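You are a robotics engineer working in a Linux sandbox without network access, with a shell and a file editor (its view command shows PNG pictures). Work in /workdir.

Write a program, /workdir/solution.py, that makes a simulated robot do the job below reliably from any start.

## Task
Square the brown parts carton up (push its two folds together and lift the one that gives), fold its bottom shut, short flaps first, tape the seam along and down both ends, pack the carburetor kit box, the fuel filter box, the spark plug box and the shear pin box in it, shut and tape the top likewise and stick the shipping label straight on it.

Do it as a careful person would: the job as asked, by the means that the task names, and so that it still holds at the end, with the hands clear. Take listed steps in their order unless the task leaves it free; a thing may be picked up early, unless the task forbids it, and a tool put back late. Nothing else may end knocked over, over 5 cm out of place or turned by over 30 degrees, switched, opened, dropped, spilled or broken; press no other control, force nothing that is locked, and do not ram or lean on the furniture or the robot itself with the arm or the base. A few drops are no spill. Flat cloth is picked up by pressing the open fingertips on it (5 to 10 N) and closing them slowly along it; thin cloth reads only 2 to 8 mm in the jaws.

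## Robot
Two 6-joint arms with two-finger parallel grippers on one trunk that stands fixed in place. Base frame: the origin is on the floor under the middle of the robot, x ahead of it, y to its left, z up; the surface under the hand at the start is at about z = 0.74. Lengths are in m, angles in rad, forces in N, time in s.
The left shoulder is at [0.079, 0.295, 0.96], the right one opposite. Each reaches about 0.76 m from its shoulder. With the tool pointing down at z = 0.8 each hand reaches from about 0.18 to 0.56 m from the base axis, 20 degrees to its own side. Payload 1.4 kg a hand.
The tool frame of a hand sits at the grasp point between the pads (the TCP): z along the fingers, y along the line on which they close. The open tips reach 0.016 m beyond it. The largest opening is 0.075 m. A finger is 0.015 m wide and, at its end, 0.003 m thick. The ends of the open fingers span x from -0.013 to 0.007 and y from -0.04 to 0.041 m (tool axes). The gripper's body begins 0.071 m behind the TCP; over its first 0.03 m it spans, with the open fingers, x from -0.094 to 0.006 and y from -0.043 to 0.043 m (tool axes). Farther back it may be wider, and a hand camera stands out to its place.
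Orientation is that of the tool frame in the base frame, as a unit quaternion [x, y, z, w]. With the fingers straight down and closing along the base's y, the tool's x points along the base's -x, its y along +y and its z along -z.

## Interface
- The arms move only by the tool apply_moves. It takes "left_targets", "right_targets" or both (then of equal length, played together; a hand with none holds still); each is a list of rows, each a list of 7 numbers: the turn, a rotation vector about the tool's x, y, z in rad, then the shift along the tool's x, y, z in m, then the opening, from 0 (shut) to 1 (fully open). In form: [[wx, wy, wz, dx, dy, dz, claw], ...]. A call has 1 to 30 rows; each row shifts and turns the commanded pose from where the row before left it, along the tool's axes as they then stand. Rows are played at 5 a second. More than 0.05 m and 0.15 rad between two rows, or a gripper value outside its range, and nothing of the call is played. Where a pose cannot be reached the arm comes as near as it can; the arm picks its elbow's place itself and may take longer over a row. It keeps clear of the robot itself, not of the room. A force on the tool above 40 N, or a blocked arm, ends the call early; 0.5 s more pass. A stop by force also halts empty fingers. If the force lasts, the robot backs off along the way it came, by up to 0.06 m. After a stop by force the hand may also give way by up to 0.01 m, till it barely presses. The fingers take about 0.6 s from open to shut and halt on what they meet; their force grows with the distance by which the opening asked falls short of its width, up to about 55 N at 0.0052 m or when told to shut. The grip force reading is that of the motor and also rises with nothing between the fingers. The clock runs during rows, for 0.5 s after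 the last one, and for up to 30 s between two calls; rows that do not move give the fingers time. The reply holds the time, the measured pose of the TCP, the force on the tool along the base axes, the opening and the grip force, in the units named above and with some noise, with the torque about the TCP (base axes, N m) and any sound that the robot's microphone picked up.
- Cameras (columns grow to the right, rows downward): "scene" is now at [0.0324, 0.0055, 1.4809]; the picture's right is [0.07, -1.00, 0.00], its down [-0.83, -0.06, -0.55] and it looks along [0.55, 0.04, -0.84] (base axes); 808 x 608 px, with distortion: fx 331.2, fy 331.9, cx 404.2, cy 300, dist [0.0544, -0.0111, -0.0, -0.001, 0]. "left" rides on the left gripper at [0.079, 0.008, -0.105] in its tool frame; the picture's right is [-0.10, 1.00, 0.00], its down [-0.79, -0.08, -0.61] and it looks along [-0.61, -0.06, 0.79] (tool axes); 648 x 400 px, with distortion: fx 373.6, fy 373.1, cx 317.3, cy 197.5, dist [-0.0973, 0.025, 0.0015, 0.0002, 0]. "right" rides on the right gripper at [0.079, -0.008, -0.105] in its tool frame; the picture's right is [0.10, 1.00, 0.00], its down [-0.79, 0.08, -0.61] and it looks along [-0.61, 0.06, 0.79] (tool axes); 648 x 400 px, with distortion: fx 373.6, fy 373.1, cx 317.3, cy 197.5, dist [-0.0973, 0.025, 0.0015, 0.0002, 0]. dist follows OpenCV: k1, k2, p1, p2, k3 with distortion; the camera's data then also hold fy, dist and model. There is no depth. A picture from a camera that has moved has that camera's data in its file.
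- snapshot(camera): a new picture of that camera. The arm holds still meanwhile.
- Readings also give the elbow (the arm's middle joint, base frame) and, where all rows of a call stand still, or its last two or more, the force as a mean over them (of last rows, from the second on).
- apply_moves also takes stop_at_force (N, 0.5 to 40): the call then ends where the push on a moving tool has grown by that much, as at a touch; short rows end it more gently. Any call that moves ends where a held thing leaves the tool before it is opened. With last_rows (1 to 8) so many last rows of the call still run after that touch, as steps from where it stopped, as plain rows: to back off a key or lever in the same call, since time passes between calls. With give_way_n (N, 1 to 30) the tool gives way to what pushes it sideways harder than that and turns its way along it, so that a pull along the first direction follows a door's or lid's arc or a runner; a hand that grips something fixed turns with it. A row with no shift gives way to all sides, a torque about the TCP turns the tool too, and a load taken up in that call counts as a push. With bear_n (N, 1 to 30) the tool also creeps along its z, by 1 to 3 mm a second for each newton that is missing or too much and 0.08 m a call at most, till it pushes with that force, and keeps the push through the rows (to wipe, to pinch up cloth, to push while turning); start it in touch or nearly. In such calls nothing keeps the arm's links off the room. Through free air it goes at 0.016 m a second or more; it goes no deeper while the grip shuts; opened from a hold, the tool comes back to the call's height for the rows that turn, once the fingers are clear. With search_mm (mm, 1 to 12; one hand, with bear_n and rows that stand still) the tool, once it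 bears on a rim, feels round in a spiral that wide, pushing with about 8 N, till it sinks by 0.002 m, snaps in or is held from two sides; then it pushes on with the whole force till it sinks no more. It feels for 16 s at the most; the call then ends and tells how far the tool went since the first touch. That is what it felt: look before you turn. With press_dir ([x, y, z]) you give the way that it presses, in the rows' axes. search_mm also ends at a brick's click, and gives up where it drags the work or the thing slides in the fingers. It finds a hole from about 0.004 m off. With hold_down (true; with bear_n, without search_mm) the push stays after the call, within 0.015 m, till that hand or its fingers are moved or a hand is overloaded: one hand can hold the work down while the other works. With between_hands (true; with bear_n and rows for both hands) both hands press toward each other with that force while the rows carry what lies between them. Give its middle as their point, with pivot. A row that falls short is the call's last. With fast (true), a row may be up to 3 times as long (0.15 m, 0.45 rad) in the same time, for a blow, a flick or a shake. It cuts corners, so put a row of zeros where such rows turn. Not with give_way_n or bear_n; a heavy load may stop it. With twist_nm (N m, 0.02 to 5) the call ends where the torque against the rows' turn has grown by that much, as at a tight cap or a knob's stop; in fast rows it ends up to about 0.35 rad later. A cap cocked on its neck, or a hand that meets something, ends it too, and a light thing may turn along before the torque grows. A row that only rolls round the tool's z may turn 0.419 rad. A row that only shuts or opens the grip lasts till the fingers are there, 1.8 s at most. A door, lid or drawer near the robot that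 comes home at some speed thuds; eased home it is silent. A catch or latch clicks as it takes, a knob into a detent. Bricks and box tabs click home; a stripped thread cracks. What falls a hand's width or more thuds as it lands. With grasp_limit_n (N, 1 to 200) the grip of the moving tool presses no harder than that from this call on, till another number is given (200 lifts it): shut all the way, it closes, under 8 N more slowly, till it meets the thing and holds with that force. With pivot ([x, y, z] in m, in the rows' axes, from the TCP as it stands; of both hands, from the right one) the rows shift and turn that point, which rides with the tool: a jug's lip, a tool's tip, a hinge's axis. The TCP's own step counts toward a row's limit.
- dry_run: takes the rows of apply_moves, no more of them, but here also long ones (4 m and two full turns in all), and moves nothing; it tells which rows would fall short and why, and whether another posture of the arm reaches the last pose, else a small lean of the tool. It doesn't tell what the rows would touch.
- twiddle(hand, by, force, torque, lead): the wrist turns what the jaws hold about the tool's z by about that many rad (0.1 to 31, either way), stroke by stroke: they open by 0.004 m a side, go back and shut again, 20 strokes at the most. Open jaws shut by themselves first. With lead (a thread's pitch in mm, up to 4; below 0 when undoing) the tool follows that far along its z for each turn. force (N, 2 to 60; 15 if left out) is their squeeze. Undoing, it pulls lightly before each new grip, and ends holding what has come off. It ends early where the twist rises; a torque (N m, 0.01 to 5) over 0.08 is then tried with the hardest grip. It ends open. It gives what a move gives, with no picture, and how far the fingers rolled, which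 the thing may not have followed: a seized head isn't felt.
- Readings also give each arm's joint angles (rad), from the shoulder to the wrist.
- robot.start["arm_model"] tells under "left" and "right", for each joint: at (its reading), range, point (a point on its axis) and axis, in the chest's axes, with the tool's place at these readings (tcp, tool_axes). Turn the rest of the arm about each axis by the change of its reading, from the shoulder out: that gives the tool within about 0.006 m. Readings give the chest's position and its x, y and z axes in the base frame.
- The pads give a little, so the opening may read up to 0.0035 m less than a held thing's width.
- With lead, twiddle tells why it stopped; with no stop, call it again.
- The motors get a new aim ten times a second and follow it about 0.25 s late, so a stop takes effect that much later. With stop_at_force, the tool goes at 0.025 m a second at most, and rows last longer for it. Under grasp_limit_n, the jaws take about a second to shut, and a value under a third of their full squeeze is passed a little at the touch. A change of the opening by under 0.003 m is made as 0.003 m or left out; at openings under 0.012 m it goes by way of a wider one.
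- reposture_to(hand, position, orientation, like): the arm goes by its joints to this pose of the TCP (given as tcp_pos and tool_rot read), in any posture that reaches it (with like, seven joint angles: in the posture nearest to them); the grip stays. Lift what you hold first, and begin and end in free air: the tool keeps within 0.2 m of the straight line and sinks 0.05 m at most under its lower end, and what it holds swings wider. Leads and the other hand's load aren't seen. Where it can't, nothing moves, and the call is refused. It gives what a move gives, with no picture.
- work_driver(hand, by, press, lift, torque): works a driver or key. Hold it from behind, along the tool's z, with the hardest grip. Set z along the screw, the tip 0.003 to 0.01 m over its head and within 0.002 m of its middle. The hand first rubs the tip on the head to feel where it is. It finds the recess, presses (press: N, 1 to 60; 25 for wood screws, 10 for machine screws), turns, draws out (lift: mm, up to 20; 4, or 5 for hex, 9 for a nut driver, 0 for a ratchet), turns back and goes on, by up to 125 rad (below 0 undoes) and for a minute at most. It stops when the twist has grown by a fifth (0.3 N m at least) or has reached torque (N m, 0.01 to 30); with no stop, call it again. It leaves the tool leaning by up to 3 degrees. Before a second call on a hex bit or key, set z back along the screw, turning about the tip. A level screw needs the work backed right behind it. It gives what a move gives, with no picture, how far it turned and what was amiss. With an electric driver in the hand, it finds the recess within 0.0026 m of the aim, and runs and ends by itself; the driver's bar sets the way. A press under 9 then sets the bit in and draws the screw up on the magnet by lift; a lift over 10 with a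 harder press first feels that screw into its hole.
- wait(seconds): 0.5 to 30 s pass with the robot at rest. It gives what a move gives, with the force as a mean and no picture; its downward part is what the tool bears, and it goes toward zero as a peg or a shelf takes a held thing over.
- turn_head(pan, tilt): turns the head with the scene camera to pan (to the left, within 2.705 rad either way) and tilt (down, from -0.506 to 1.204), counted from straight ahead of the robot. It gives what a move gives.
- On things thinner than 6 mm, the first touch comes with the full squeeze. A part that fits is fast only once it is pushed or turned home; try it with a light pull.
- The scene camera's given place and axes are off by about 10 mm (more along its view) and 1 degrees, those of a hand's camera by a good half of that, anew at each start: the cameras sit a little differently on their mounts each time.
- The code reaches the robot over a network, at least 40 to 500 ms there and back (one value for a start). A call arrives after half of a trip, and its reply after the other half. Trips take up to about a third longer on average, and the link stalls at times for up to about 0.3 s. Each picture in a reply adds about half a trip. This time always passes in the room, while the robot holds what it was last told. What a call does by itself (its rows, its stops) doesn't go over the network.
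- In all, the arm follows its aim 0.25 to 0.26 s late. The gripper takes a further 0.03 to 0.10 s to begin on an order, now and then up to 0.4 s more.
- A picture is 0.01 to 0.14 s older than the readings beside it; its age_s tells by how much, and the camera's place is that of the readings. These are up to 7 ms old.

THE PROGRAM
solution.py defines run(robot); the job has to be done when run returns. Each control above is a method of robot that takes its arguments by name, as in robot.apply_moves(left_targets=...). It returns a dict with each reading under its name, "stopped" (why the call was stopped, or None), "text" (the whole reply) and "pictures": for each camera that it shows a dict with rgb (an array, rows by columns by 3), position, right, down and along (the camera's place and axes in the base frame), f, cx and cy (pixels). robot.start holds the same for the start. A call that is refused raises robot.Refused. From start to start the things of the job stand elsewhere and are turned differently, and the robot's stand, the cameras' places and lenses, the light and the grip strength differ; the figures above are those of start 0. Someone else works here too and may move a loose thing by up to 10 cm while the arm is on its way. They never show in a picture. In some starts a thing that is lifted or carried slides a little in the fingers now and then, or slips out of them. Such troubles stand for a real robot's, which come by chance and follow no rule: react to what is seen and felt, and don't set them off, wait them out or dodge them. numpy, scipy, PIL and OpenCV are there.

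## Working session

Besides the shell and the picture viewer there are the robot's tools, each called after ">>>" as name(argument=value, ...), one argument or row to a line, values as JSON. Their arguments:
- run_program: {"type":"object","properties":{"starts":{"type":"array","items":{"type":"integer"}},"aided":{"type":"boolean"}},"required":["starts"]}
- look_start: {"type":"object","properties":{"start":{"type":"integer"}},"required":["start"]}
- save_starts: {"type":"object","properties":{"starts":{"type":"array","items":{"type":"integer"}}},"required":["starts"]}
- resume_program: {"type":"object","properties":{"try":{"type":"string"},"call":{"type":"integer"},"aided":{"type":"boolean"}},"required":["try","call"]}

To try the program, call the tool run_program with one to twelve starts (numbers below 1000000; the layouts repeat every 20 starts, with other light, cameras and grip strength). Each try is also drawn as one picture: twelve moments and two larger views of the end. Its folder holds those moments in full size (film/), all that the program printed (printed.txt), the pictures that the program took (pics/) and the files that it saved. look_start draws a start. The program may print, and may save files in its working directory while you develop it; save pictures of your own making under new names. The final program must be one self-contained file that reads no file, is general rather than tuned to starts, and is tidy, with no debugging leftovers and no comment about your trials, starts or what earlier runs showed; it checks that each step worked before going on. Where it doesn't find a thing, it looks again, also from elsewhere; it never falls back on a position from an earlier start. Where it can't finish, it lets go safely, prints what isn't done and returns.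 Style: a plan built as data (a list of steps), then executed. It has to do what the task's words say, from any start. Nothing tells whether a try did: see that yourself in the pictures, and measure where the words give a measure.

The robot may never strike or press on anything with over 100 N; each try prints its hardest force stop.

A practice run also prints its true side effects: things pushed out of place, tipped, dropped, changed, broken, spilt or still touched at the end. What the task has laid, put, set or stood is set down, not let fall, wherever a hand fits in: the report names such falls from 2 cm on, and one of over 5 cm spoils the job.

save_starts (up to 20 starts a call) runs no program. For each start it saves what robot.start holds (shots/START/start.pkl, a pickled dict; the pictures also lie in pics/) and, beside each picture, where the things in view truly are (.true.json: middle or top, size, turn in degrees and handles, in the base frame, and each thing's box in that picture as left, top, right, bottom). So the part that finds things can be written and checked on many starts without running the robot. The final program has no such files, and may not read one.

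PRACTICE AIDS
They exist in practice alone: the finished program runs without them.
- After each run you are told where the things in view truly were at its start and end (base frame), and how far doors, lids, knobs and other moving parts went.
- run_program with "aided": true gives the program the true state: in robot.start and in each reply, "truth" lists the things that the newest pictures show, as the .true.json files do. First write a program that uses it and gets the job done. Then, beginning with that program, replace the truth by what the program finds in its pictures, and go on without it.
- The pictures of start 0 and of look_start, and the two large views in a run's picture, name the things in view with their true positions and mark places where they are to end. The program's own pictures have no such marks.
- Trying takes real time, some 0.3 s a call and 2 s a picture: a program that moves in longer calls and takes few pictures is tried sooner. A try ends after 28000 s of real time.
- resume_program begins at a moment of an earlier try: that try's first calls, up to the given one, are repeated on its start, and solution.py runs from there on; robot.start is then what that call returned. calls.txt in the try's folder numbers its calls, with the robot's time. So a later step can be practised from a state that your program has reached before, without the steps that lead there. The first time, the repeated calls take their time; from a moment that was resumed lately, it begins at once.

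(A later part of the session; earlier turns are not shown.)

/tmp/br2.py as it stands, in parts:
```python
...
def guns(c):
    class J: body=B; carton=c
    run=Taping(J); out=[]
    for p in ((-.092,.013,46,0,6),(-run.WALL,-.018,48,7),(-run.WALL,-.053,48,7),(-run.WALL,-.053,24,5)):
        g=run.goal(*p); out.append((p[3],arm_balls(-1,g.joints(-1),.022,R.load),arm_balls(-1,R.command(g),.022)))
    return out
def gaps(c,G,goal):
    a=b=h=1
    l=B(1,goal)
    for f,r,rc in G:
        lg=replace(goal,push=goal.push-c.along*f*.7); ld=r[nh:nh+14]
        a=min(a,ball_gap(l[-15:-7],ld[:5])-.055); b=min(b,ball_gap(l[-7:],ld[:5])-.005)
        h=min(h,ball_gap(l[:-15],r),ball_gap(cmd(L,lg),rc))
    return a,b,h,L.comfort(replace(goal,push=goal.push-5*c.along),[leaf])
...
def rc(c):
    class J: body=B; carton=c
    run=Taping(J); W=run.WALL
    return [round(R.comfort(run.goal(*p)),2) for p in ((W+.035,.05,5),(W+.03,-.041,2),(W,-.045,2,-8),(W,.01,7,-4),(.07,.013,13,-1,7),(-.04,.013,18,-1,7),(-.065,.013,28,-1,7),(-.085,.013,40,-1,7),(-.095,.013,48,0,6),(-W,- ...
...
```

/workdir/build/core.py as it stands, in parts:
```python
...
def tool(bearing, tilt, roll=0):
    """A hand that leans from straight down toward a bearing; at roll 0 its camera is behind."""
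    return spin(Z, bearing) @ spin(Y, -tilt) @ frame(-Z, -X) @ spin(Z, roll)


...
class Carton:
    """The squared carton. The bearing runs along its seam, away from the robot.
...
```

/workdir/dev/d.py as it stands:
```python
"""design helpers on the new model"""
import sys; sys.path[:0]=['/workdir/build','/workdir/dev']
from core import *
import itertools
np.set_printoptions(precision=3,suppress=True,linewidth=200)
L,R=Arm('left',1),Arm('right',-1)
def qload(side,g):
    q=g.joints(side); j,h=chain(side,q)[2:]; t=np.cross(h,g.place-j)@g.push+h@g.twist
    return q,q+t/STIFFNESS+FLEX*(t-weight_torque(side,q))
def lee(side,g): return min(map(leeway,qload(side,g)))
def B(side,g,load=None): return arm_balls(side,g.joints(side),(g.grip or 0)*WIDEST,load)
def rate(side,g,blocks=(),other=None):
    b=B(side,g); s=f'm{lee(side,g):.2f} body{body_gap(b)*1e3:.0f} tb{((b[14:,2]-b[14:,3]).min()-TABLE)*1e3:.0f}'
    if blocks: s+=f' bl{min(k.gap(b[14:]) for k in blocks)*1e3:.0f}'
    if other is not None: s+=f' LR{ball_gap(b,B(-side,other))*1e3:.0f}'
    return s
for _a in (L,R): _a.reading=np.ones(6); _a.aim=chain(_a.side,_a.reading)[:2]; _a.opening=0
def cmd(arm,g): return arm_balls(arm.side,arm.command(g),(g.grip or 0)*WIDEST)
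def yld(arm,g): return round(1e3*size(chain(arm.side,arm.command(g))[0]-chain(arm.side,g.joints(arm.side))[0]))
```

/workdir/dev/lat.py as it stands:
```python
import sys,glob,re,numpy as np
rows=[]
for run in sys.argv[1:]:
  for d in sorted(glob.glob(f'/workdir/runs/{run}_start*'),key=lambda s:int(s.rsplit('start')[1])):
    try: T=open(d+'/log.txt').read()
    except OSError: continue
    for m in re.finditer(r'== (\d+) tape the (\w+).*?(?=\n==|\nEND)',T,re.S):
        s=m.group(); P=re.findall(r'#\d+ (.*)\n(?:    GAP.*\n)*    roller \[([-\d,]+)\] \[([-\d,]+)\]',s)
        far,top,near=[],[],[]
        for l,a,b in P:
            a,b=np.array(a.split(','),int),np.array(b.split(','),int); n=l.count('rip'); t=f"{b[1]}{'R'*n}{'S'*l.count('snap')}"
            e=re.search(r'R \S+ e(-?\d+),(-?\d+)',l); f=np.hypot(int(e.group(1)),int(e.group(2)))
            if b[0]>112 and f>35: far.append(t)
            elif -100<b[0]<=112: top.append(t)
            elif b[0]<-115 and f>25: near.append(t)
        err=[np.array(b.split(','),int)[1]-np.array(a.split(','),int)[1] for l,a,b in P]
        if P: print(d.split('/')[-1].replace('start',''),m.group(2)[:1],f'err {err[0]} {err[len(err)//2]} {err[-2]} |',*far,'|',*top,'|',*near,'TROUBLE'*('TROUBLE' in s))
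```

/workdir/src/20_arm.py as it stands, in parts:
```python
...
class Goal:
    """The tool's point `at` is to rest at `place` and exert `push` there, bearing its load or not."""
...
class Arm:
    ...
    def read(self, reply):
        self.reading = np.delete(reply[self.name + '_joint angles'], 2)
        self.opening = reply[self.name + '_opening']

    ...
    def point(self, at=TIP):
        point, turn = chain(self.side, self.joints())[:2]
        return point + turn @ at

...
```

>>> run_program(
  starts=[7,16,3],
  aided=true,
)

```text
start 7: the program ran to its end; ended at 1541 s after 866 calls; force stops 0; side effects: none; picture: runs/094_start7/film.png
truly, at the start (base frame, m): brown parts carton middle [0.458, -0.125, 0.742], turned -104.0 degrees; carburetor kit box middle [0.542, 0.147, 0.757], turned -168.0 degrees; brown parts carton inside top [0.413, -0.114, 0.818], turned -104.0 degrees; fuel filter box middle [0.665, -0.044, 0.761], turned -176.0 degrees; spark plug box middle [0.385, 0.133, 0.753], turned -159.0 degrees; shear pin box middle [0.52, 0.288, 0.755], turned 14.0 degrees; shipping label middle [0.706, -0.412, 0.815], turned -69.0 degrees; brown parts carton back bottom flap middle [0.334, -0.248, 0.751], turned to 0.0 degrees (shut 90.0, open 0.0); brown parts carton front bottom flap middle [0.37, -0.103, 0.742], turned to 0.0 degrees (shut 90.0, open 0.0); brown parts carton left bottom flap middle [0.381, -0.075, 0.748], turned to 0.0 degrees (shut 90.0, open 0.0); brown parts carton back wall middle [0.422, -0.27, 0.751], turned to 178.0 degrees (shut 90.0, open 0.0); brown parts carton left wall middle [0.466, -0.096, 0.748], turned to 2.0 degrees (shut 90.0, open 0.0); brown parts carton back top flap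 middle [0.511, -0.293, 0.751], turned to 0.0 degrees (shut 90.0, open 0.0); brown parts carton front top flap middle [0.547, -0.147, 0.742], turned to 0.0 degrees (shut 90.0, open 0.0); brown parts carton left top flap middle [0.551, -0.117, 0.748], turned to 0.0 degrees (shut 90.0, open 0.0)
truly, at the end (base frame, m): brown parts carton middle [0.429, 0.113, 0.795], turned 10.0 degrees; carburetor kit box middle [0.396, 0.061, 0.764], turned -167.0 degrees; fuel filter box middle [0.407, -0.01, 0.768], turned -169.0 degrees; spark plug box middle [0.498, 0.012, 0.76], turned -167.0 degrees; shear pin box middle [0.489, 0.08, 0.762], turned 14.0 degrees; red tape gun middle [0.546, -0.556, 0.769], turned 2.0 degrees
truly, parts that move: brown parts carton back bottom flap turns from 90 (shut) to 0 (open) degrees: 0 at the start, -76.7 to 90.3 on the way, 90 at the end; brown parts carton front bottom flap turns from 90 (shut) to 0 (open) degrees: 0 at the start, 0 to 90.3 on the way, 90 at the end; brown parts carton left bottom flap turns from 90 (shut) to 0 (open) degrees: 0 at the start, 0 to 149.3 on the way, 89.7 at the end; brown parts carton back wall turns from 90 (shut) to 0 (open) degrees: 178 at the start, 45 to 178 on the way, 92.6 at the end; brown parts carton left wall turns from 90 (shut) to 0 (open) degrees: 2 at the start, 2 to 135 on the way, 87.4 at the end; brown parts carton back top flap turns from 90 (shut) to 0 (open) degrees: 0 at the start, -1.7 to 90.3 on the way, 90.2 at the end; brown parts carton front top flap turns from 90 (shut) to 0 (open) degrees: 0 at the start, -2.5 to 90.3 on the way, 90.2 at the end; brown parts carton left top flap turns from 90 (shut) to 0 (open) degrees: 0 at the start, -43.3 to 135.4 on the way, 89.9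 at the end

start 16: the program ran to its end; ended at 1602 s after 904 calls; force stops 0; side effects: none; picture: runs/094_start16/film.png
truly, at the start (base frame, m): brown parts carton middle [0.33, 0.015, 0.742], turned -90.0 degrees; carburetor kit box middle [0.411, 0.402, 0.757], turned -75.0 degrees; brown parts carton inside top [0.283, 0.015, 0.818], turned -90.0 degrees; fuel filter box middle [0.4, 0.277, 0.761], turned -153.0 degrees; spark plug box middle [0.368, 0.169, 0.753], turned 2.0 degrees; shear pin box middle [0.245, 0.395, 0.755], turned 153.0 degrees; shipping label middle [0.5, -0.305, 0.815], turned -90.0 degrees; brown parts carton back bottom flap middle [0.239, -0.135, 0.751], turned to 0.0 degrees (shut 90.0, open 0.0); brown parts carton front bottom flap middle [0.239, 0.015, 0.742], turned to 0.0 degrees (shut 90.0, open 0.0); brown parts carton back wall middle [0.33, -0.135, 0.751], turned to 178.0 degrees (shut 90.0, open 0.0); brown parts carton left bottom flap middle [0.243, 0.045, 0.748], turned to 0.0 degrees (shut 90.0, open 0.0); brown parts carton left wall middle [0.33, 0.045, 0.748], turned to 2.0 degrees (shut 90.0, open 0.0); brown parts carton back top flap middle [0.421, -0.135, 0.751], turned to 0.0 degrees (shut 90.0, open 0.0); brown parts carton front top flap middle [0.421, 0.015, 0.742], turned to 0.0 degrees (shut 90.0, open 0.0); brown parts carton left top flap middle [0.417, 0.045, 0.748], turned to 0.0 degrees (shut 90.0, open 0.0); label feeder middle [0.526, -0.305, 0.777], turned -90.0 degrees
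truly, at the end (base frame, m): brown parts carton middle [0.431, 0.127, 0.795], turned 11.0 degrees; carburetor kit box middle [0.393, 0.077, 0.764], turned 15.0 degrees; fuel filter box middle [0.402, 0.01, 0.769], turned -168.0 degrees; spark plug box middle [0.501, 0.028, 0.761], turned 9.0 degrees; shear pin box middle [0.487, 0.092, 0.762], turned -170.0 degrees; shipping label middle [0.448, 0.083, 0.85], turned -79.0 degrees; red tape gun middle [0.331, -0.438, 0.769], turned 3.0 degrees; label feeder middle [0.526, -0.305, 0.777], turned -90.0 degrees
truly, parts that move: brown parts carton back bottom flap turns from 90 (shut) to 0 (open) degrees: 0 at the start, -80 to 90.3 on the way, 89.6 at the end; brown parts carton front bottom flap turns from 90 (shut) to 0 (open) degrees: 0 at the start, 0 to 90.3 on the way, 89.6 at the end; brown parts carton back wall turns from 90 (shut) to 0 (open) degrees: 178 at the start, 45 to 178 on the way, 90.2 at the end; brown parts carton left bottom flap turns from 90 (shut) to 0 (open) degrees: 0 at the start, 0 to 147.6 on the way, 89.7 at the end; brown parts carton left wall turns from 90 (shut) to 0 (open) degrees: 2 at the start, 2 to 135 on the way, 89.8 at the end; brown parts carton back top flap turns from 90 (shut) to 0 (open) degrees: 0 at the start, -3 to 90.4 on the way, 90.2 at the end; brown parts carton front top flap turns from 90 (shut) to 0 (open) degrees: 0 at the start, -1.3 to 90.3 on the way, 90.3 at the end; brown parts carton left top flap turns from 90 (shut) to 0 (open) degrees: 0 at the start, -71.1 to 135.6 on the way, 90 at the end

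start 3: the program ran to its end; ended at 1835 s after 1080 calls; force stops 0; side effects: none; picture: runs/094_start3/film.png
truly, at the start (base frame, m): brown parts carton middle [0.38, 0.039, 0.742], turned -104.0 degrees; carburetor kit box middle [0.379, 0.309, 0.757], turned 57.0 degrees; brown parts carton inside top [0.335, 0.051, 0.818], turned -104.0 degrees; fuel filter box middle [0.516, 0.23, 0.761], turned -168.0 degrees; spark plug box middle [0.216, 0.236, 0.753], turned -124.0 degrees; shear pin box middle [0.267, 0.447, 0.755], turned 1.0 degrees; shipping label middle [0.514, -0.214, 0.815], turned -105.0 degrees; brown parts carton back bottom flap middle [0.255, -0.084, 0.751], turned to 0.0 degrees (shut 90.0, open 0.0); brown parts carton front bottom flap middle [0.292, 0.062, 0.742], turned to 0.0 degrees (shut 90.0, open 0.0); brown parts carton left bottom flap middle [0.303, 0.09, 0.748], turned to 0.0 degrees (shut 90.0, open 0.0); brown parts carton back wall middle [0.343, -0.106, 0.751], turned to 178.0 degrees (shut 90.0, open 0.0); brown parts carton left wall middle [0.388, 0.068, 0.748], turned to 2.0 degrees (shut 90.0, open 0.0); brown parts carton back top flap middle [0.432, -0.129, 0.751], turned to 0.0 degrees (shut 90.0, open 0.0); brown parts carton front top flap middle [0.469, 0.016, 0.742], turned to 0.0 degrees (shut 90.0, open 0.0); brown parts carton left top flap middle [0.472, 0.047, 0.748], turned to 0.0 degrees (shut 90.0, open 0.0); label feeder middle [0.539, -0.221, 0.777], turned -105.0 degrees
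truly, at the end (base frame, m): brown parts carton middle [0.433, 0.174, 0.795], turned 9.0 degrees; carburetor kit box middle [0.401, 0.126, 0.764], turned 10.0 degrees; fuel filter box middle [0.403, 0.058, 0.768], turned -169.0 degrees; spark plug box middle [0.503, 0.073, 0.76], turned -173.0 degrees; shear pin box middle [0.491, 0.14, 0.762], turned 8.0 degrees; red tape gun middle [0.347, -0.389, 0.769], turned -5.0 degrees
truly, parts that move: brown parts carton back bottom flap turns from 90 (shut) to 0 (open) degrees: 0 at the start, -40.8 to 90.3 on the way, 90 at the end; brown parts carton front bottom flap turns from 90 (shut) to 0 (open) degrees: 0 at the start, 0 to 90.3 on the way, 90 at the end; brown parts carton left bottom flap turns from 90 (shut) to 0 (open) degrees: 0 at the start, 0 to 149.8 on the way, 89.7 at the end; brown parts carton back wall turns from 90 (shut) to 0 (open) degrees: 178 at the start, 45 to 178 on the way, 92.3 at the end; brown parts carton left wall turns from 90 (shut) to 0 (open) degrees: 2 at the start, 2 to 135 on the way, 87.7 at the end; brown parts carton back top flap turns from 90 (shut) to 0 (open) degrees: 0 at the start, -3.3 to 90.3 on the way, 90.1 at the end; brown parts carton front top flap turns from 90 (shut) to 0 (open) degrees: 0 at the start, -1.8 to 90.3 on the way, 90.2 at the end; brown parts carton left top flap turns from 90 (shut) to 0 (open) degrees: 0 at the start, -70.6 to 135.3 on the way, 89.9 at the end
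```

```bash
cd /workdir; dev/st 093 130; dev/st 094 130; python3 dev/lat.py 094; grep -h "left behind\|stuck\|    held" runs/093*/log.txt runs/094*/log.txt | cut -c1-120
```

```text
093_start12 END done t 1821 real 123
094_start3 #356 10 'the tape does not run in one piece down the near end') @near_end:1980<tape:1996
    #425 10 'the tape does not run in one piece down the near end') @near_end:1980<tape:1996
    #945 29 'the label is not in the fingers') @see_label_grip:2398<lay_label:2416
    #1007 30 'the carton does not stand as it should') @see_carton:1257<press_label:2444
    #1029 30 'the carton does not stand as it should') @see_carton:1257<press_label:2444
    #1051 30 'the carton does not stand as it should') @see_carton:1257<press_label:2444
    #1073 30 'the carton does not stand as it should') @see_carton:1257<press_label:2444
    END FAIL 30 t 1835 real 2260
094_start7 END done t 1541 real 1819
094_start16 #93 1 'the spark plug box is not where it was') @see_box:2171<grip_box:2190<move_box:2233<clear_work_area:224
    #263 8 '(stopped in row 5 (right hand): the held thing left the tool; the commanded pose is now the measured one)') @grip_gun:1780<turn_gun:1820
    #463 17 '(stopped in row 6 (left hand): the held thing left the tool; the commanded pose is now the measured one)') @grip_box:2195<pack:2280
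    #579 20 '(stopped in row 5 (left hand): the held thing left the tool; the commanded pose is now the measured one)') @grip_box:2195<move_box:2233
    #668 21 '(stopped in row 9 (left hand): the arm was blocked (hand on something outside); the commanded pose is now the measured one)') @turn_flaps:1606<fold_short_flaps:1666
    END done t 1602 real 1909
094_3 b err 4 -3 38 | 0R -2R -4 0 3R 5 | 9R 0R 3R -2R 0R 2R 0R -2RR -2R 9 6 | 36 38 36 37 38S TROUBLE
094_3 b err -6 -9 36 | -10R -10 -11R -9 -10 -9R -9 | 0 -9R -6R -8R -9R -8R -6R -7RR -10R | 33 34 37 34 36S TROUBLE
094_3 b err -5 -4 -4 | -9R -11 -11R -10 -8R -8 | 0 -7R -7R -7R -6R -5R -5R -3RR -5R -7 | -3R -2 -1R -1R -4 -1S 
094_3 t err 1 -1 0 | -2R -3R -5 -6R -2 | 5R -3 -1R -2R -3R -4R -4R -2R -5 -6 | 1R 0R -2 -1R -3RSS 
094_7 b err 12 8 7 | 8R 4 4 8R 8 8R | 13 13R 7R 6R 7R 8R 6R 7R 5RR 4 4 4 | 6 6R 6 7R 7S 
094_7 t err 7 1 4 | 6R 1 1R -1 2 0R | 8 4 5R 0R -1R 0R 2R 3R 1R 2R -3 -2R -1 | 4 4R 4 5R 4S 
094_16 b err 5 -5 -1 | -2R -4 -5 -5R -5 -2R | 0 0 -3 -2R -1 -4R -5R -4R -3R -3R -3RR | -2 0R 1 1R 0 1S 
094_16 t err -2 -7 -4 | -3R -9 -11 -9R -7 | 0R 2 -7R -4 -5R -5R -5R -6R -4R -2RR | -11R -5R 0 0R -1 -3S 
    left behind 0 (true [-147,-377,30] -18 65 )
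    held [-1.1,19.2] [30,-2] 99 69 (true [-6,23,56] -8 24 )
    held [-1.9,17.9] [30,-5] 100 67 (true [5,29,45] 1 24 )
    stuck 1m 29m 1.7 95 (true [4,29,-3] 1 0 )
    left behind 0 (true [-23,-358,27] -10 50 )
    held [-0.3,17.3] [22,3] 98 80 (true [6,29,51] 1 23 )
    held [-1.0,17.0] [23,1] 98 79 (true [9,33,50] 1 23 )
    stuck 5m 30m 806m 96 (true [9,30,-3] 0 0 )
    left behind 0 (true [3,-315,25] -24 51 )
    held [18.2,-17.6] [8,-6] 60 94 (true [10,31,57] -1 24 )
    left behind 0 (true [-6,-311,23] -26 51 )
    held [8.9,17.7] [-99,-4] 68 96 (true [15,31,53] -1 24 )
    held [0.6,33.2] [-74,1] 81 95 (true [-110,37,43] 8 24 )
    left behind 0 (true [166,-482,23] 9 43 )
    held [-8.6,14.5] [2,-2] 100 92 (true [18,35,55] -1 24 )
    held [-8.7,14.4] [2,-2] 100 93 (true [2,33,42] 0 25 )
    stuck 4m 35m -270m 97 (true [-4,34,-3] 0 0 )
```

```bash
cd /workdir; awk '/^== 10/{c++} c==1' runs/094_start3/log.txt | sed -n '/look scene/,$p' | awk '/look scene/{n++} n>=3' | head -36 | sed 's/ bbf.*//; s/heard://' | cut -c1-130; grep -B12 "TROUBLE 21" runs/094_start16/log.txt | sed 's/ [bflr]bf90//g' | cut -c1-150; grep -B1 "    held" runs/094_start3/log.txt | grep look | cut -c1-12
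```

```text
#337 look scene |
#338 L 475,44,949 e3,7,-2 o0  the left forearm leant on something, up to 8 N |
#339 L 475,43,920 e17,-9,31 o0  the left forearm leant on something, up to 7 N |
#340 L 474,43,920 e17,-10,31 o0 R 256,148,1081 e5,-2,18 o22  the left forearm leant on something, up to 6 N |
    roller [-96,-3,17] [-99,9,14] [-3,0]
#341 L 474,43,920 e17,-10,31 o0 R 255,148,1082 e7,-6,14 o22  the left forearm leant on something, up to 5 N |
    roller [-98,-5,14] [-99,6,14] [1,0]
#342 L 475,43,920 e17,-10,31 o0 R 256,149,1082 e10,-11,14 o22  the left forearm leant on something, up to 7 N |
    roller [-98,-8,14] [-100,8,14] [6,0]
#343 L 475,43,920 e17,-10,31 o0 R 257,153,1080 e12,-13,4 o22  the left forearm leant on something, up to 7 N |
    GAP l LR6
    GAP r LR6
    roller [-99,-6,13] [-101,21,14] [10,0]
#344 L 474,42,920 e16,-11,31 o0 R 243,171,1064 e1,-3,-19 o22  the left forearm leant on something, up to 7 N |
    GAP l LR-6
    GAP r LR-6
    roller [-118,3,-3] [-125,37,-2] [8,0]
#345 L 474,42,920 e16,-11,31 o0 R 240,175,1053 e1,0,-32 o22   |
    GAP l LR-3
    GAP r LR-3
    roller [-121,10,-12] [-126,47,-7] [1,-3]
#346 L 474,42,921 e16,-11,31 o0 R 236,170,1041 e0,1,-40 o22   |
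    GAP l LR0
    GAP r LR0
    roller [-121,2,-23] [-128,38,-20] [0,0]
#347 L 473,42,920 e29,-17,33 o0 R 238,169,1042 e-12,12,-36 o22   |
    GAP l LR-0
    GAP r LR-0
    roller [-116,1,-21] [-125,38,-17] [-1,1]
#348 L 471,41,920 e44,-24,36 o0 R 237,168,1044 e-32,29,-30 o22   |
    GAP l LR1
    GAP r LR1
    roller [-117,0,-19] [-125,36,-15] [-1,2]
#349 L 470,42,920 e44,-24,35 o0 R 235,167,1044 e-32,27,-18 o22   |
    GAP l LR3
    GAP r LR3
#664 L 355,-15,823 e33,-29,32 o75 R 482,-85,797 e-19,6,-9 o0   | C[426,-38,798]y-27t91 fbf88 ltf135 lw90 rtf150
    felt [114.4,153.6] [54,54] ((6 1) (5 -20)) [0,0,0]
#665 L 355,-19,822 e41,-36,36 o75 R 483,-85,798 e-24,8,-9 o0   | C[426,-38,798]y-27t91 fbf88 ltf135 lw90 rtf151
    felt [115.1,154.1] [56,53] ((6 -1) (5 -19)) [0,0,0]
#666 L 354,-23,822 e48,-47,41 o75 R 484,-83,797 e-23,9,-9 o0   | C[426,-38,797]y-27t90 fbf88 ltf136 lw90 rtf151
    felt [114.5,154.4] [57,53] ((7 -5) (5 -17)) [0,0,0]
#667 L 354,-23,822 e55,-53,44 o75 R 485,-82,798 e-22,10,-8 o0   | C[427,-38,798]y-27t90 fbf88 ltf136 lw90 rtf151
    GAP l body7
    felt [114.2,154.2] [57,53] ((8 -10) (5 -16)) [0,0,0]
#668 L 370,-34,833 e72,-64,54 o75 R 476,-77,799 e-29,15,-7 o0 stopped in row 9 (left hand): the arm was blocked (hand on something outside); the comma
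    GAP l body6
  print: Trying to fold the short top flaps: a move ended early (stopped in row 9 (left hand): the arm was blocked (hand on somet
TROUBLE 21 Trouble('a move ended early (stopped in row 9 (left hand): the arm was blocked (hand on something outside); the commanded pose is now the m
#945 look sc
#975 look sc
#978 look sc
```

```bash
cd /workdir; python3 dev/views.py 4 1.6 250,130,500,380 runs/094_start3/v337_scene.pkl runs/094_start3/v945_scene.pkl runs/094_start3/v975_scene.pkl runs/094_start3/v1007_scene.pkl; cat /tmp/br2.py | head -40; grep -h "leant" runs/091*/log.txt runs/094*/log.txt | grep -o "the [a-z]* [a-z]* leant.*N" | sort | uniq -c; grep -c leant runs/091*/log.txt runs/094*/log.txt
```

```text
from d import *
nh=len(hand_balls(0)); R.load=TAPING_GRIP.load(); R.opening=.022
leaf=upright(vec(.77,0),0,.3,1.4,.4)
def guns(c):
    class J: body=B; carton=c
    run=Taping(J); out=[]
    for p in ((-.092,.013,46,0,6),(-run.WALL,-.018,48,7),(-run.WALL,-.053,48,7),(-run.WALL,-.053,24,5)):
        g=run.goal(*p); out.append((p[3],arm_balls(-1,g.joints(-1),.022,R.load),arm_balls(-1,R.command(g),.022)))
    return out
def gaps(c,G,goal):
    a=b=h=1
    l=B(1,goal)
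    for f,r,rc in G:
        lg=replace(goal,push=goal.push-c.along*f*.7); ld=r[nh:nh+14]
        a=min(a,ball_gap(l[-15:-7],ld[:5])-.055); b=min(b,ball_gap(l[-7:],ld[:5])-.005)
        h=min(h,ball_gap(l[:-15],r),ball_gap(cmd(L,lg),rc))
    return a,b,h,L.comfort(replace(goal,push=goal.push-5*c.along),[leaf])
cs=[Carton(vec(.41,y,TABLE),b,np.full(4,90.),q) for q in (0,2) for y,b in ((-.04,-37),(-.04,-27),(.02,-30))]
Gs=[guns(c) for c in cs]
res=[]
for al,ac,b,t,r in itertools.product((.045,),(.022,),(-42,-30,-15),(29,20),(-60,-45,-30)):
    v=np.array([gaps(c,G,Goal(c.point(al,ac,0),tool(c.bearing+b,t,r),0,-9*Z)) for c,G in zip(cs,Gs)])
    m=v.min(0); res.append((round(min(m[0],m[1],m[2]-.01,(m[3]-.03)/3)*1e3),al,b,r,(m[:3]*1e3).round(),m[3].round(2),(v[:,0]*1e3).round()))
for x in sorted(res,key=lambda x:-x[0])[:10]: print(*x)
print(*[x for x in res if x[1:4]==(.045,-42,-30)][0])
print()
def rc(c):
    class J: body=B; carton=c
    run=Taping(J); W=run.WALL
    return [round(R.comfort(run.goal(*p)),2) for p in ((W+.035,.05,5),(W+.03,-.041,2),(W,-.045,2,-8),(W,.01,7,-4),(.07,.013,13,-1,7),(-.04,.013,18,-1,7),(-.065,.013,28,-1,7),(-.085,.013,40,-1,7),(-.095,.013,48,0,6),(-W,-.018,48,7),(-W,-.053,48,7),(-W,-.053,24,5),(-W-.03,-.045,30),(-W-.035,.06,22))]
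for q in (0,2):
  for x,y,b in ((.41,-.04,-33),(.41,-.04,-28),(.41,-.04,-23),(.41,-.04,-18),(.41,-.06,-28),(.41,.02,-27),(.41,.02,-22)):
    c=Carton(vec(x,y,TABLE),b,np.full(4,90.),q); g=gaps(c,guns(c),Goal(c.point(.045,.022,0),tool(c.bearing-42,29,-40),0,-9*Z))
    print(q,x,y,b,(np.array(g[:3])*1e3).round(),round(g[3],2),rc(c))
      3 the left forearm leant on something, up to 5 N
      2 the left forearm leant on something, up to 6 N
      8 the left forearm leant on something, up to 7 N
      1 the left forearm leant on something, up to 8 N
runs/091_start12/log.txt:0
runs/091_start16/log.txt:0
runs/091_start3/log.txt:0
runs/091_start7/log.txt:0
runs/094_start16/log.txt:0
runs/094_start3/log.txt:14
runs/094_start7/log.txt:0
```

View /workdir/pics/a.png

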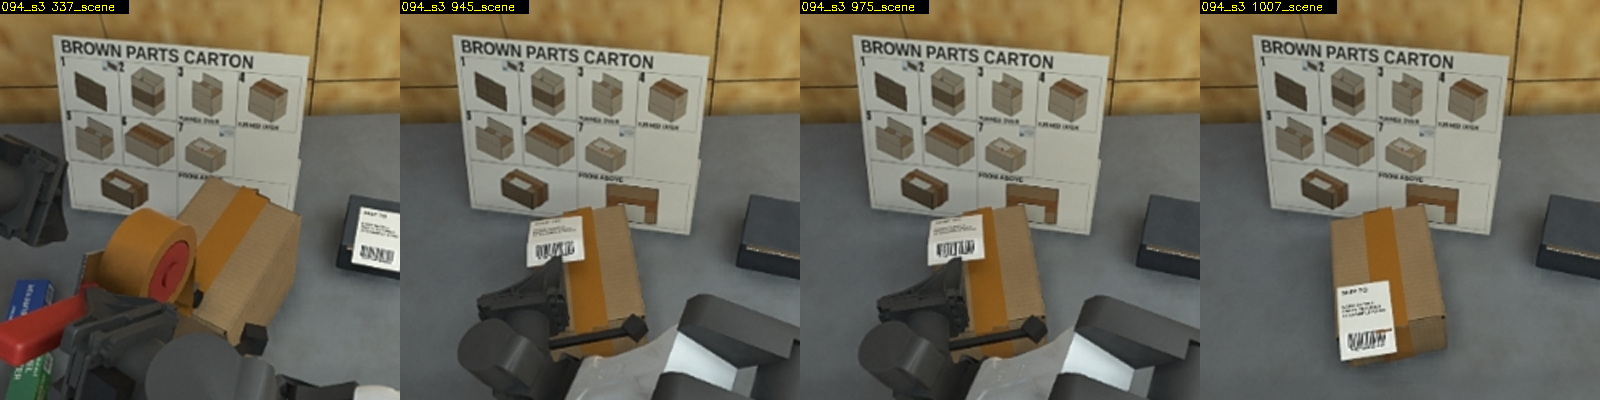

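```bash
cd /workdir; grep -h "shifted\|^== 10\|^== 24" runs/094_start3/log.txt runs/091_start3/log.txt | cut -c1-60 | tr '\n' ';'; for r in 094 091; do awk '/^== 9/{p=1} p&&/    carton/{l=$0} /^== 10/{print l; p=0}' runs/${r}_start3/log.txt | cut -c1-40; done; python3 - <<'EOF'
s=open('/tmp/br2.py').read()
a=s.index('cs=[Carton'); b=s.index('def rc(c)'); c=s.index('for q in (0,2):\n  for x,y,b')
open('/tmp/br3.py','w').write(s[:a]+s[b:c]+'''
for q in (0,2):
  for x,y,b in ((.41,-.04,-33),(.41,-.04,-29),(.41,-.04,-23),(.41,.02,-30),(.41,.02,-26),(.41,.02,-22),(.41,.02,-18),(.43,.02,-26),(.43,.02,-22),(.41,.04,-22)):
    c=Carton(vec(x,y,TABLE),b,np.full(4,90.),q); g=gaps(c,guns(c),Goal(c.point(.045,.022,0),tool(c.bearing-42,29,-30),0,-9*Z))
    print(q,x,y,b,(np.array(g[:3])*1e3).round(),round(g[3],2),*rc(c))
''')
EOF
dev/py /tmp/br3.py
```

```text
== 10 tape the bottom (call 305, t 484);    shifted [-3,4,0] -5m;== 10 tape the bottom (call 375, t 599);== 10 tape the bottom (call 460, t 746);== 24 tape the top (call 836, t 1361);    shifted [0,1,0] -1.5;== 10 tape the bottom (call 306, t 489);    shifted [4,3,0] 170m;    carton [423,34] -29.3 -2.8 [92.6,91.
    carton [422,34] -29.4 -3.6 [92.6,92.
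    carton [408,19] -27.0 -2.0 [91.6,94.
    carton [398,18] -26.8 -3.1 [96.2,96.
0 0.41 -0.04 -33 [-9. 26. 35.] 0.36 0.66 0.64 0.62 0.74 0.91 0.82 0.75 0.7 0.67 0.62 0.54 0.57 0.61 1.0
0 0.41 -0.04 -29 [10. 46. 35.] 0.41 0.6 0.58 0.55 0.67 0.83 0.82 0.73 0.64 0.6 0.54 0.46 0.52 0.55 0.95
0 0.41 -0.04 -23 [33. 75. 35.] 0.48 0.51 0.5 0.45 0.57 0.7 0.82 0.7 0.58 0.51 0.43 0.34 0.47 0.46 0.9
0 0.41 0.02 -30 [ 0. 10. 35.] 0.49 0.75 0.73 0.71 0.83 1.01 0.95 0.88 0.84 0.82 0.78 0.71 0.72 0.77 1.12
0 0.41 0.02 -26 [14. 32. 35.] 0.53 0.69 0.67 0.64 0.76 0.92 0.94 0.85 0.78 0.74 0.69 0.62 0.66 0.69 1.07
0 0.41 0.02 -22 [27. 52. 35.] 0.56 0.62 0.61 0.57 0.69 0.83 0.93 0.82 0.73 0.67 0.61 0.53 0.62 0.63 1.02
0 0.41 0.02 -18 [38. 73. 35.] 0.6 0.56 0.55 0.51 0.62 0.75 0.93 0.8 0.68 0.61 0.53 0.45 0.58 0.56 0.98
0 0.43 0.02 -26 [ 3. 25. 35.] 0.46 0.68 0.66 0.63 0.74 0.9 0.98 0.88 0.8 0.76 0.7 0.63 0.69 0.71 1.09
0 0.43 0.02 -22 [18. 45. 35.] 0.5 0.61 0.6 0.56 0.67 0.81 0.98 0.86 0.75 0.69 0.62 0.54 0.65 0.64 1.04
0 0.41 0.04 -22 [23. 40. 35.] 0.57 0.66 0.65 0.61 0.73 0.88 0.98 0.88 0.79 0.74 0.68 0.61 0.68 0.69 1.08
2 0.41 -0.04 -33 [30. 35. 35.] 0.65 0.66 0.64 0.62 0.74 0.81 0.58 0.52 0.49 0.49 0.48 0.32 0.39 0.45 0.72
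2 0.41 -0.04 -29 [40. 56. 35.] 0.7 0.6 0.58 0.55 0.67 0.83 0.58 0.49 0.43 0.41 0.39 0.27 0.34 0.37 0.67
2 0.41 -0.04 -23 [55. 87. 35.] 0.75 0.51 0.5 0.45 0.57 0.7 0.58 0.45 0.35 0.3 0.26 0.22 0.27 0.27 0.61
2 0.41 0.02 -30 [39. 19. 35.] 0.75 0.75 0.73 0.71 0.83 0.92 0.72 0.67 0.65 0.66 0.55 0.39 0.56 0.62 0.86
2 0.41 0.02 -26 [47. 40. 35.] 0.79 0.69 0.67 0.64 0.76 0.92 0.71 0.63 0.58 0.57 0.51 0.34 0.5 0.54 0.8
2 0.41 0.02 -22 [55. 61. 35.] 0.82 0.62 0.61 0.57 0.69 0.83 0.7 0.6 0.52 0.49 0.47 0.3 0.45 0.46 0.75
2 0.41 0.02 -18 [63. 81. 35.] 0.86 0.56 0.55 0.51 0.62 0.75 0.7 0.57 0.47 0.42 0.38 0.26 0.4 0.39 0.71
2 0.43 0.02 -26 [39. 36. 35.] 0.63 0.68 0.66 0.63 0.74 0.9 0.76 0.67 0.61 0.59 0.51 0.34 0.54 0.56 0.83
2 0.43 0.02 -22 [47. 57. 35.] 0.68 0.61 0.6 0.56 0.67 0.81 0.76 0.64 0.55 0.51 0.48 0.3 0.49 0.48 0.77
2 0.41 0.04 -22 [54. 48. 35.] 0.84 0.66 0.65 0.61 0.73 0.88 0.76 0.66 0.59 0.57 0.51 0.33 0.52 0.54 0.81
```

```bash
cd /workdir && wc -l src/*.py && cat src/60_job.py src/90_plan.py
```

```text
   152 src/10_geometry.py
   205 src/20_arm.py
   180 src/30_camera.py
   182 src/40_body.py
   454 src/50_things.py
   133 src/60_job.py
   237 src/62_square.py
   191 src/64_flaps.py
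   272 src/66_tape.py
    88 src/68_turn.py
   213 src/70_pack.py
   145 src/72_label.py
   104 src/90_plan.py
  2556 total
# ---------------------------------------------------------------------------------------------
# The scene
# ---------------------------------------------------------------------------------------------

PARK = {side: Goal(vec(.26, side * .5, 1.03), tool(side * 30, 25), 1) for side in (1, -1)}
SURVEY = [(.24, -.26, .92, 80, 65, 95), (.48, -.28, .97, 50, 15, -50), (.41, -.12, .94, 10, 60, -110),
          (.38, -.36, .94, 10, 70, -20), (.37, -.17, .92, 10, 70, 15), (.28, .10, .91, 15, 70, 55),
          (.42, -.04, .95, -35, 70, -60), (.49, -.01, 1.04, 85, 60, 85)]
LOOKOUTS = [(0, 1.), (-.5, 1.15), (.5, 1.15), (-.9, 1.15), (.9, 1.15)]      # the head's pan and tilt
UNSEEN = [upright(vec(.55, 0), 0, .6, 1.4, .09), upright(vec(.75, 0), 0, .3, 1.4, .4)]
POSES = {'working': (vec(.41, -.04, TABLE), -29), 'turning': (vec(.42, 0, TABLE), 0), 'labelling': (vec(.44, .04, TABLE), 10)}


class Job:
    """What is known about the things on the table."""

    def __init__(self, body):
        self.body = body
        self.flat, self.carton = FlatCarton(), None
        self.gun, self.label, self.boxes = Gun(), Label(), boxes()
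        self.gun_home = self.gun_spot = self.label_grip = self.leaflet = self.table = self.view = None
        self.poses = POSES          # the carton's places and bearings
        self.clutter = False        # the brown pixels of the leaflet, as the head sees it

    def blocks(self, *without):
        """Blocks that fill the things which a hand must keep clear of."""
        things = [self.carton or self.flat, self.gun, *(box for box in self.boxes if not box.packed)]
        blocks = [thing.block() for thing in things if thing.place is not None and thing not in without]
        if self.label.place is not None and self.label not in without:
            blocks += [self.label.feeder(), self.label.block()]
        return blocks + [self.leaflet or UNSEEN[1]]

    def travel(self, arm, goal, *without):
        self.body.travel(arm, goal, self.blocks(*without))

    def park(self, *arms):
        for arm in arms or self.body.arms:
            if size(arm.point() - PARK[arm.side].place) > .02:
                self.travel(arm, PARK[arm.side])
            self.body.reset_aim(arm)

    def find(self, *things):
        """Find things with the head's camera; if need be, to the sides and past a stretched arm."""
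        body, missing = self.body, list(things)
        for attempt, (pan, tilt) in enumerate(LOOKOUTS):
            if attempt:
                body.call('turn_head', pan=pan, tilt=tilt)
            if abs(pan) > .5:
                arm = body.left if pan > 0 else body.right
                self.travel(arm, Goal(vec(.56, arm.side * .27, 1.1), tool(0, 70)))
            view = self.view = body.look()
            if abs(pan) > .5:
                self.park(arm)
            for thing in list(missing):
                fit = thing.find(view, [self.gun.block()] if thing in self.boxes and self.gun.place is not None else [])
                note('find', thing.name, fit and (thing.place, float(thing.bearing), round(fit.quality * 100), round(fit.seen * 100)))  #DEV
                if fit:
                    missing.remove(thing)
            if not missing:
                break
        if attempt:
            body.call('turn_head', pan=0, tilt=1.)
        if missing:
            raise Trouble(f'the {missing[0].name} is not to be seen')

    def confirm(self, thing):
        """Look past the waiting hands whether a thing that was just found shows where it did not."""
        before, now = self.view, self.body.look()
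        near = covered(now, [thing.block().grown(.06)]) & ~hidden(before) & ~hidden(now)
        new = near & (thing.evidence(now) > .5) & ~binary_dilation(thing.evidence(before) > -.5, iterations=3)
        note('confirm', thing.name, int(new.sum()))  #DEV
        if new.sum() > 50:
            raise Trouble(f'the {thing.name} has been moved')

    def see_carton(self, flaps=None):
        """Find the standing carton, whose flaps should be at these angles."""
        carton = self.carton
        if flaps is not None:
            carton.flaps = np.array(flaps, float)
        self.view = self.body.look()
        fit = carton.find(self.view, [self.gun.block()] if not self.body.right.load else [], self.clutter)
        note('carton', carton.place[:2], float(carton.bearing), float(carton.shear), carton.flaps, round(fit.quality * 100), DEV.carton_error(carton))  #DEV
        if fit.quality < .85:
            raise Trouble('the carton does not stand as it should')
        return carton


def poses_beside(label, right):
    """The carton's poses, moved left as far as the gun and the right hand need to clear the label's feeder."""
    def shifted(name, room, turn=0):
        place, bearing = POSES[name]
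        poses = [(place + Y * shift, bearing + turn * shift) for shift in np.arange(0, .061, .01)]
        return max(poses, key=lambda pose: min(.03, room(*pose)))

    def gun_room(place, bearing):
        zones = upright(place, bearing, .24, .17, .1), upright(place + level(bearing) * .13, bearing, .1, .07, .1)
        return min(zone.floor_gap(label.feeder()) for zone in zones)

    def hand_room(height, pitch, place, bearing):
        hand = arm_balls(right.side, palm(right, at_height(place, height), bearing, pitch).joints(right.side), WIDEST)
        return min(label.feeder().gap(hand), label.block().gap(hand)) - .005

    return {'working': shifted('working', gun_room, 40), 'turning': shifted('turning', partial(hand_room, .8, -17)),
            'labelling': shifted('labelling', partial(hand_room, .82, 16))}


def survey(job):
    """Look round with all cameras, calibrate them and the arms, and find everything."""
    body, views = job.body, []
    for arm in body.arms:
        body.travel(arm, PARK[arm.side], UNSEEN)
    for pan, tilt in ((.4, .9), (-.4, .9), (0, .7), (0, 1.)):
        body.call('turn_head', pan=pan, tilt=tilt)
        views.append(body.look())
    for arm in body.arms:
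        for x, y, z, bearing, tilt, roll in SURVEY:
            flip = -arm.side
            body.travel(arm, Goal(vec(x, flip * y, z), tool(flip * bearing, tilt, flip * roll)), UNSEEN)
            body.wait(.5)
            views.append(body.look(arm))
        body.travel(arm, PARK[arm.side], UNSEEN)
    calibration = Calibration(views)
    body.calibrate(calibration.result())
    job.leaflet = find_leaflet(calibration.points[calibration.sure_marks()])
    job.find(job.gun, job.flat, job.label, *job.boxes)
    job.poses = poses_beside(job.label, body.right)
    view, flat = body.look(), job.flat.block()
    brown = (tinted(view, BROWN) > 0) & ~hidden(view, [flat.grown(.015)])
    job.table = find_table(view, [block.grown(.01) for block in job.blocks()[:-1]])
    note('table', job.table.middle - job.table.axes[:, 0] * .375, heading(job.table.axes[:, 0]))  #DEV
    job.clutter = binary_dilation(brown & hidden(view, [job.leaflet or UNSEEN[1]]))


# ---------------------------------------------------------------------------------------------
# The plan
# ---------------------------------------------------------------------------------------------

@dataclass
class Step:
    """After trouble in a step, the job is taken up again `back` steps earlier."""
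    what: str
    do: callable
    arguments: tuple = ()
    back: int = 0


def shutting(end, *bends):
    return [Step(f'fold the short {end} flaps', fold_short_flaps, (bends,)),
            Step(f'fold the long {end} flaps', fold_long_flaps, back=1)]


def taping(end):
    return [Step(f'take the tape gun for the {end}', take_gun), Step(f'tape the {end}', tape, back=1),
            Step(f'lay the gun down and check the {end} tape', put_gun, back=2)]


PLAN = [
    Step('look round', survey),
    Step('move the boxes out of the way', clear_work_area),
    Step('raise a flap of the flat carton', raise_flap),
    Step('take the carton by that flap', pinch_flap, back=1),
    Step('square the carton', unfold, back=2),
    Step('stand it bottom up', stand_up, back=3),
    *shutting('bottom', 140, 140),
    Step('turn the tape gun round', turn_gun),
    *taping('bottom'),
    Step('bring the carton to the middle', shift_carton, ('turning',)),
    Step('tip it on its end', quarter_turn, (1,)),
    Step('tip it upright', quarter_turn, (2,)),
    Step('bring it back for packing', shift_carton, ('working',)),
    Step('spread the near top flap', spread_near_flap),
    *[Step(f'pack the {box.name}', pack, (number,)) for number, box in enumerate(boxes())],
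    *shutting('top', 128, 138),
    *taping('top'),
    Step('put the tape gun back', return_gun),
    Step('turn the carton for the label', shift_carton, ('labelling',)),
    Step('take the label', take_label),
    Step('lay the label on the carton', lay_label, back=1),
    Step('press the label on', press_label),
]
ATTEMPTS = 4


def withdraw(job, arm):
    """Stop pushing and lift a hand off the work."""
    if arm.load and arm.opening < .01:
        arm.load = arm.put_back = None
    here = arm.here()
    lifted = [arm.ease(here.shifted(Z * rise), .1) for rise in (.03, .08)]
    job.body.go(arm, here, *[goal for goal in lifted if leeway(goal.joints(arm.side)) > 0], step=.02)
    job.body.reset_aim(arm)


def set_aside(job, arm):
    if arm.put_back:
        arm.put_back()
    job.park(arm)


def let_go(job):
    """Set down what the hands hold and take them out of the way; tells whether that worked."""
    for _ in range(ATTEMPTS):
        troubles = []
        for action in (withdraw, set_aside):
            for arm in sorted(job.body.arms, key=lambda arm: bool(arm.put_back)):
                try:
                    action(job, arm)
                except Trouble as trouble:
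                    troubles.append(trouble)
                    print(f'While letting go: {trouble}.')
        if not troubles:
            return True
    return False


def carry_out(job, number, troubles):
    """Do a step; returns the number of the next one, or None if the job cannot go on."""
    step = PLAN[number]
    try:
        step.do(job, *step.arguments)
        return number + 1
    except Trouble as trouble:
        print(f'Trying to {step.what}: {trouble}.')
        DEV.trouble(trouble)  #DEV
    troubles[number] += 1
    if let_go(job) and troubles[number] < ATTEMPTS:
        return number - step.back
    print('Not done:', '; '.join(step.what for step in PLAN[number:]) + '.')
    return None


def run(robot):
    job, troubles, number = Job(Body(robot)), Counter(), 0
    while number is not None and number < len(PLAN):
        number = carry_out(job, number, troubles)
    if number is not None:
        print('The carton is packed, taped and labelled.')
```

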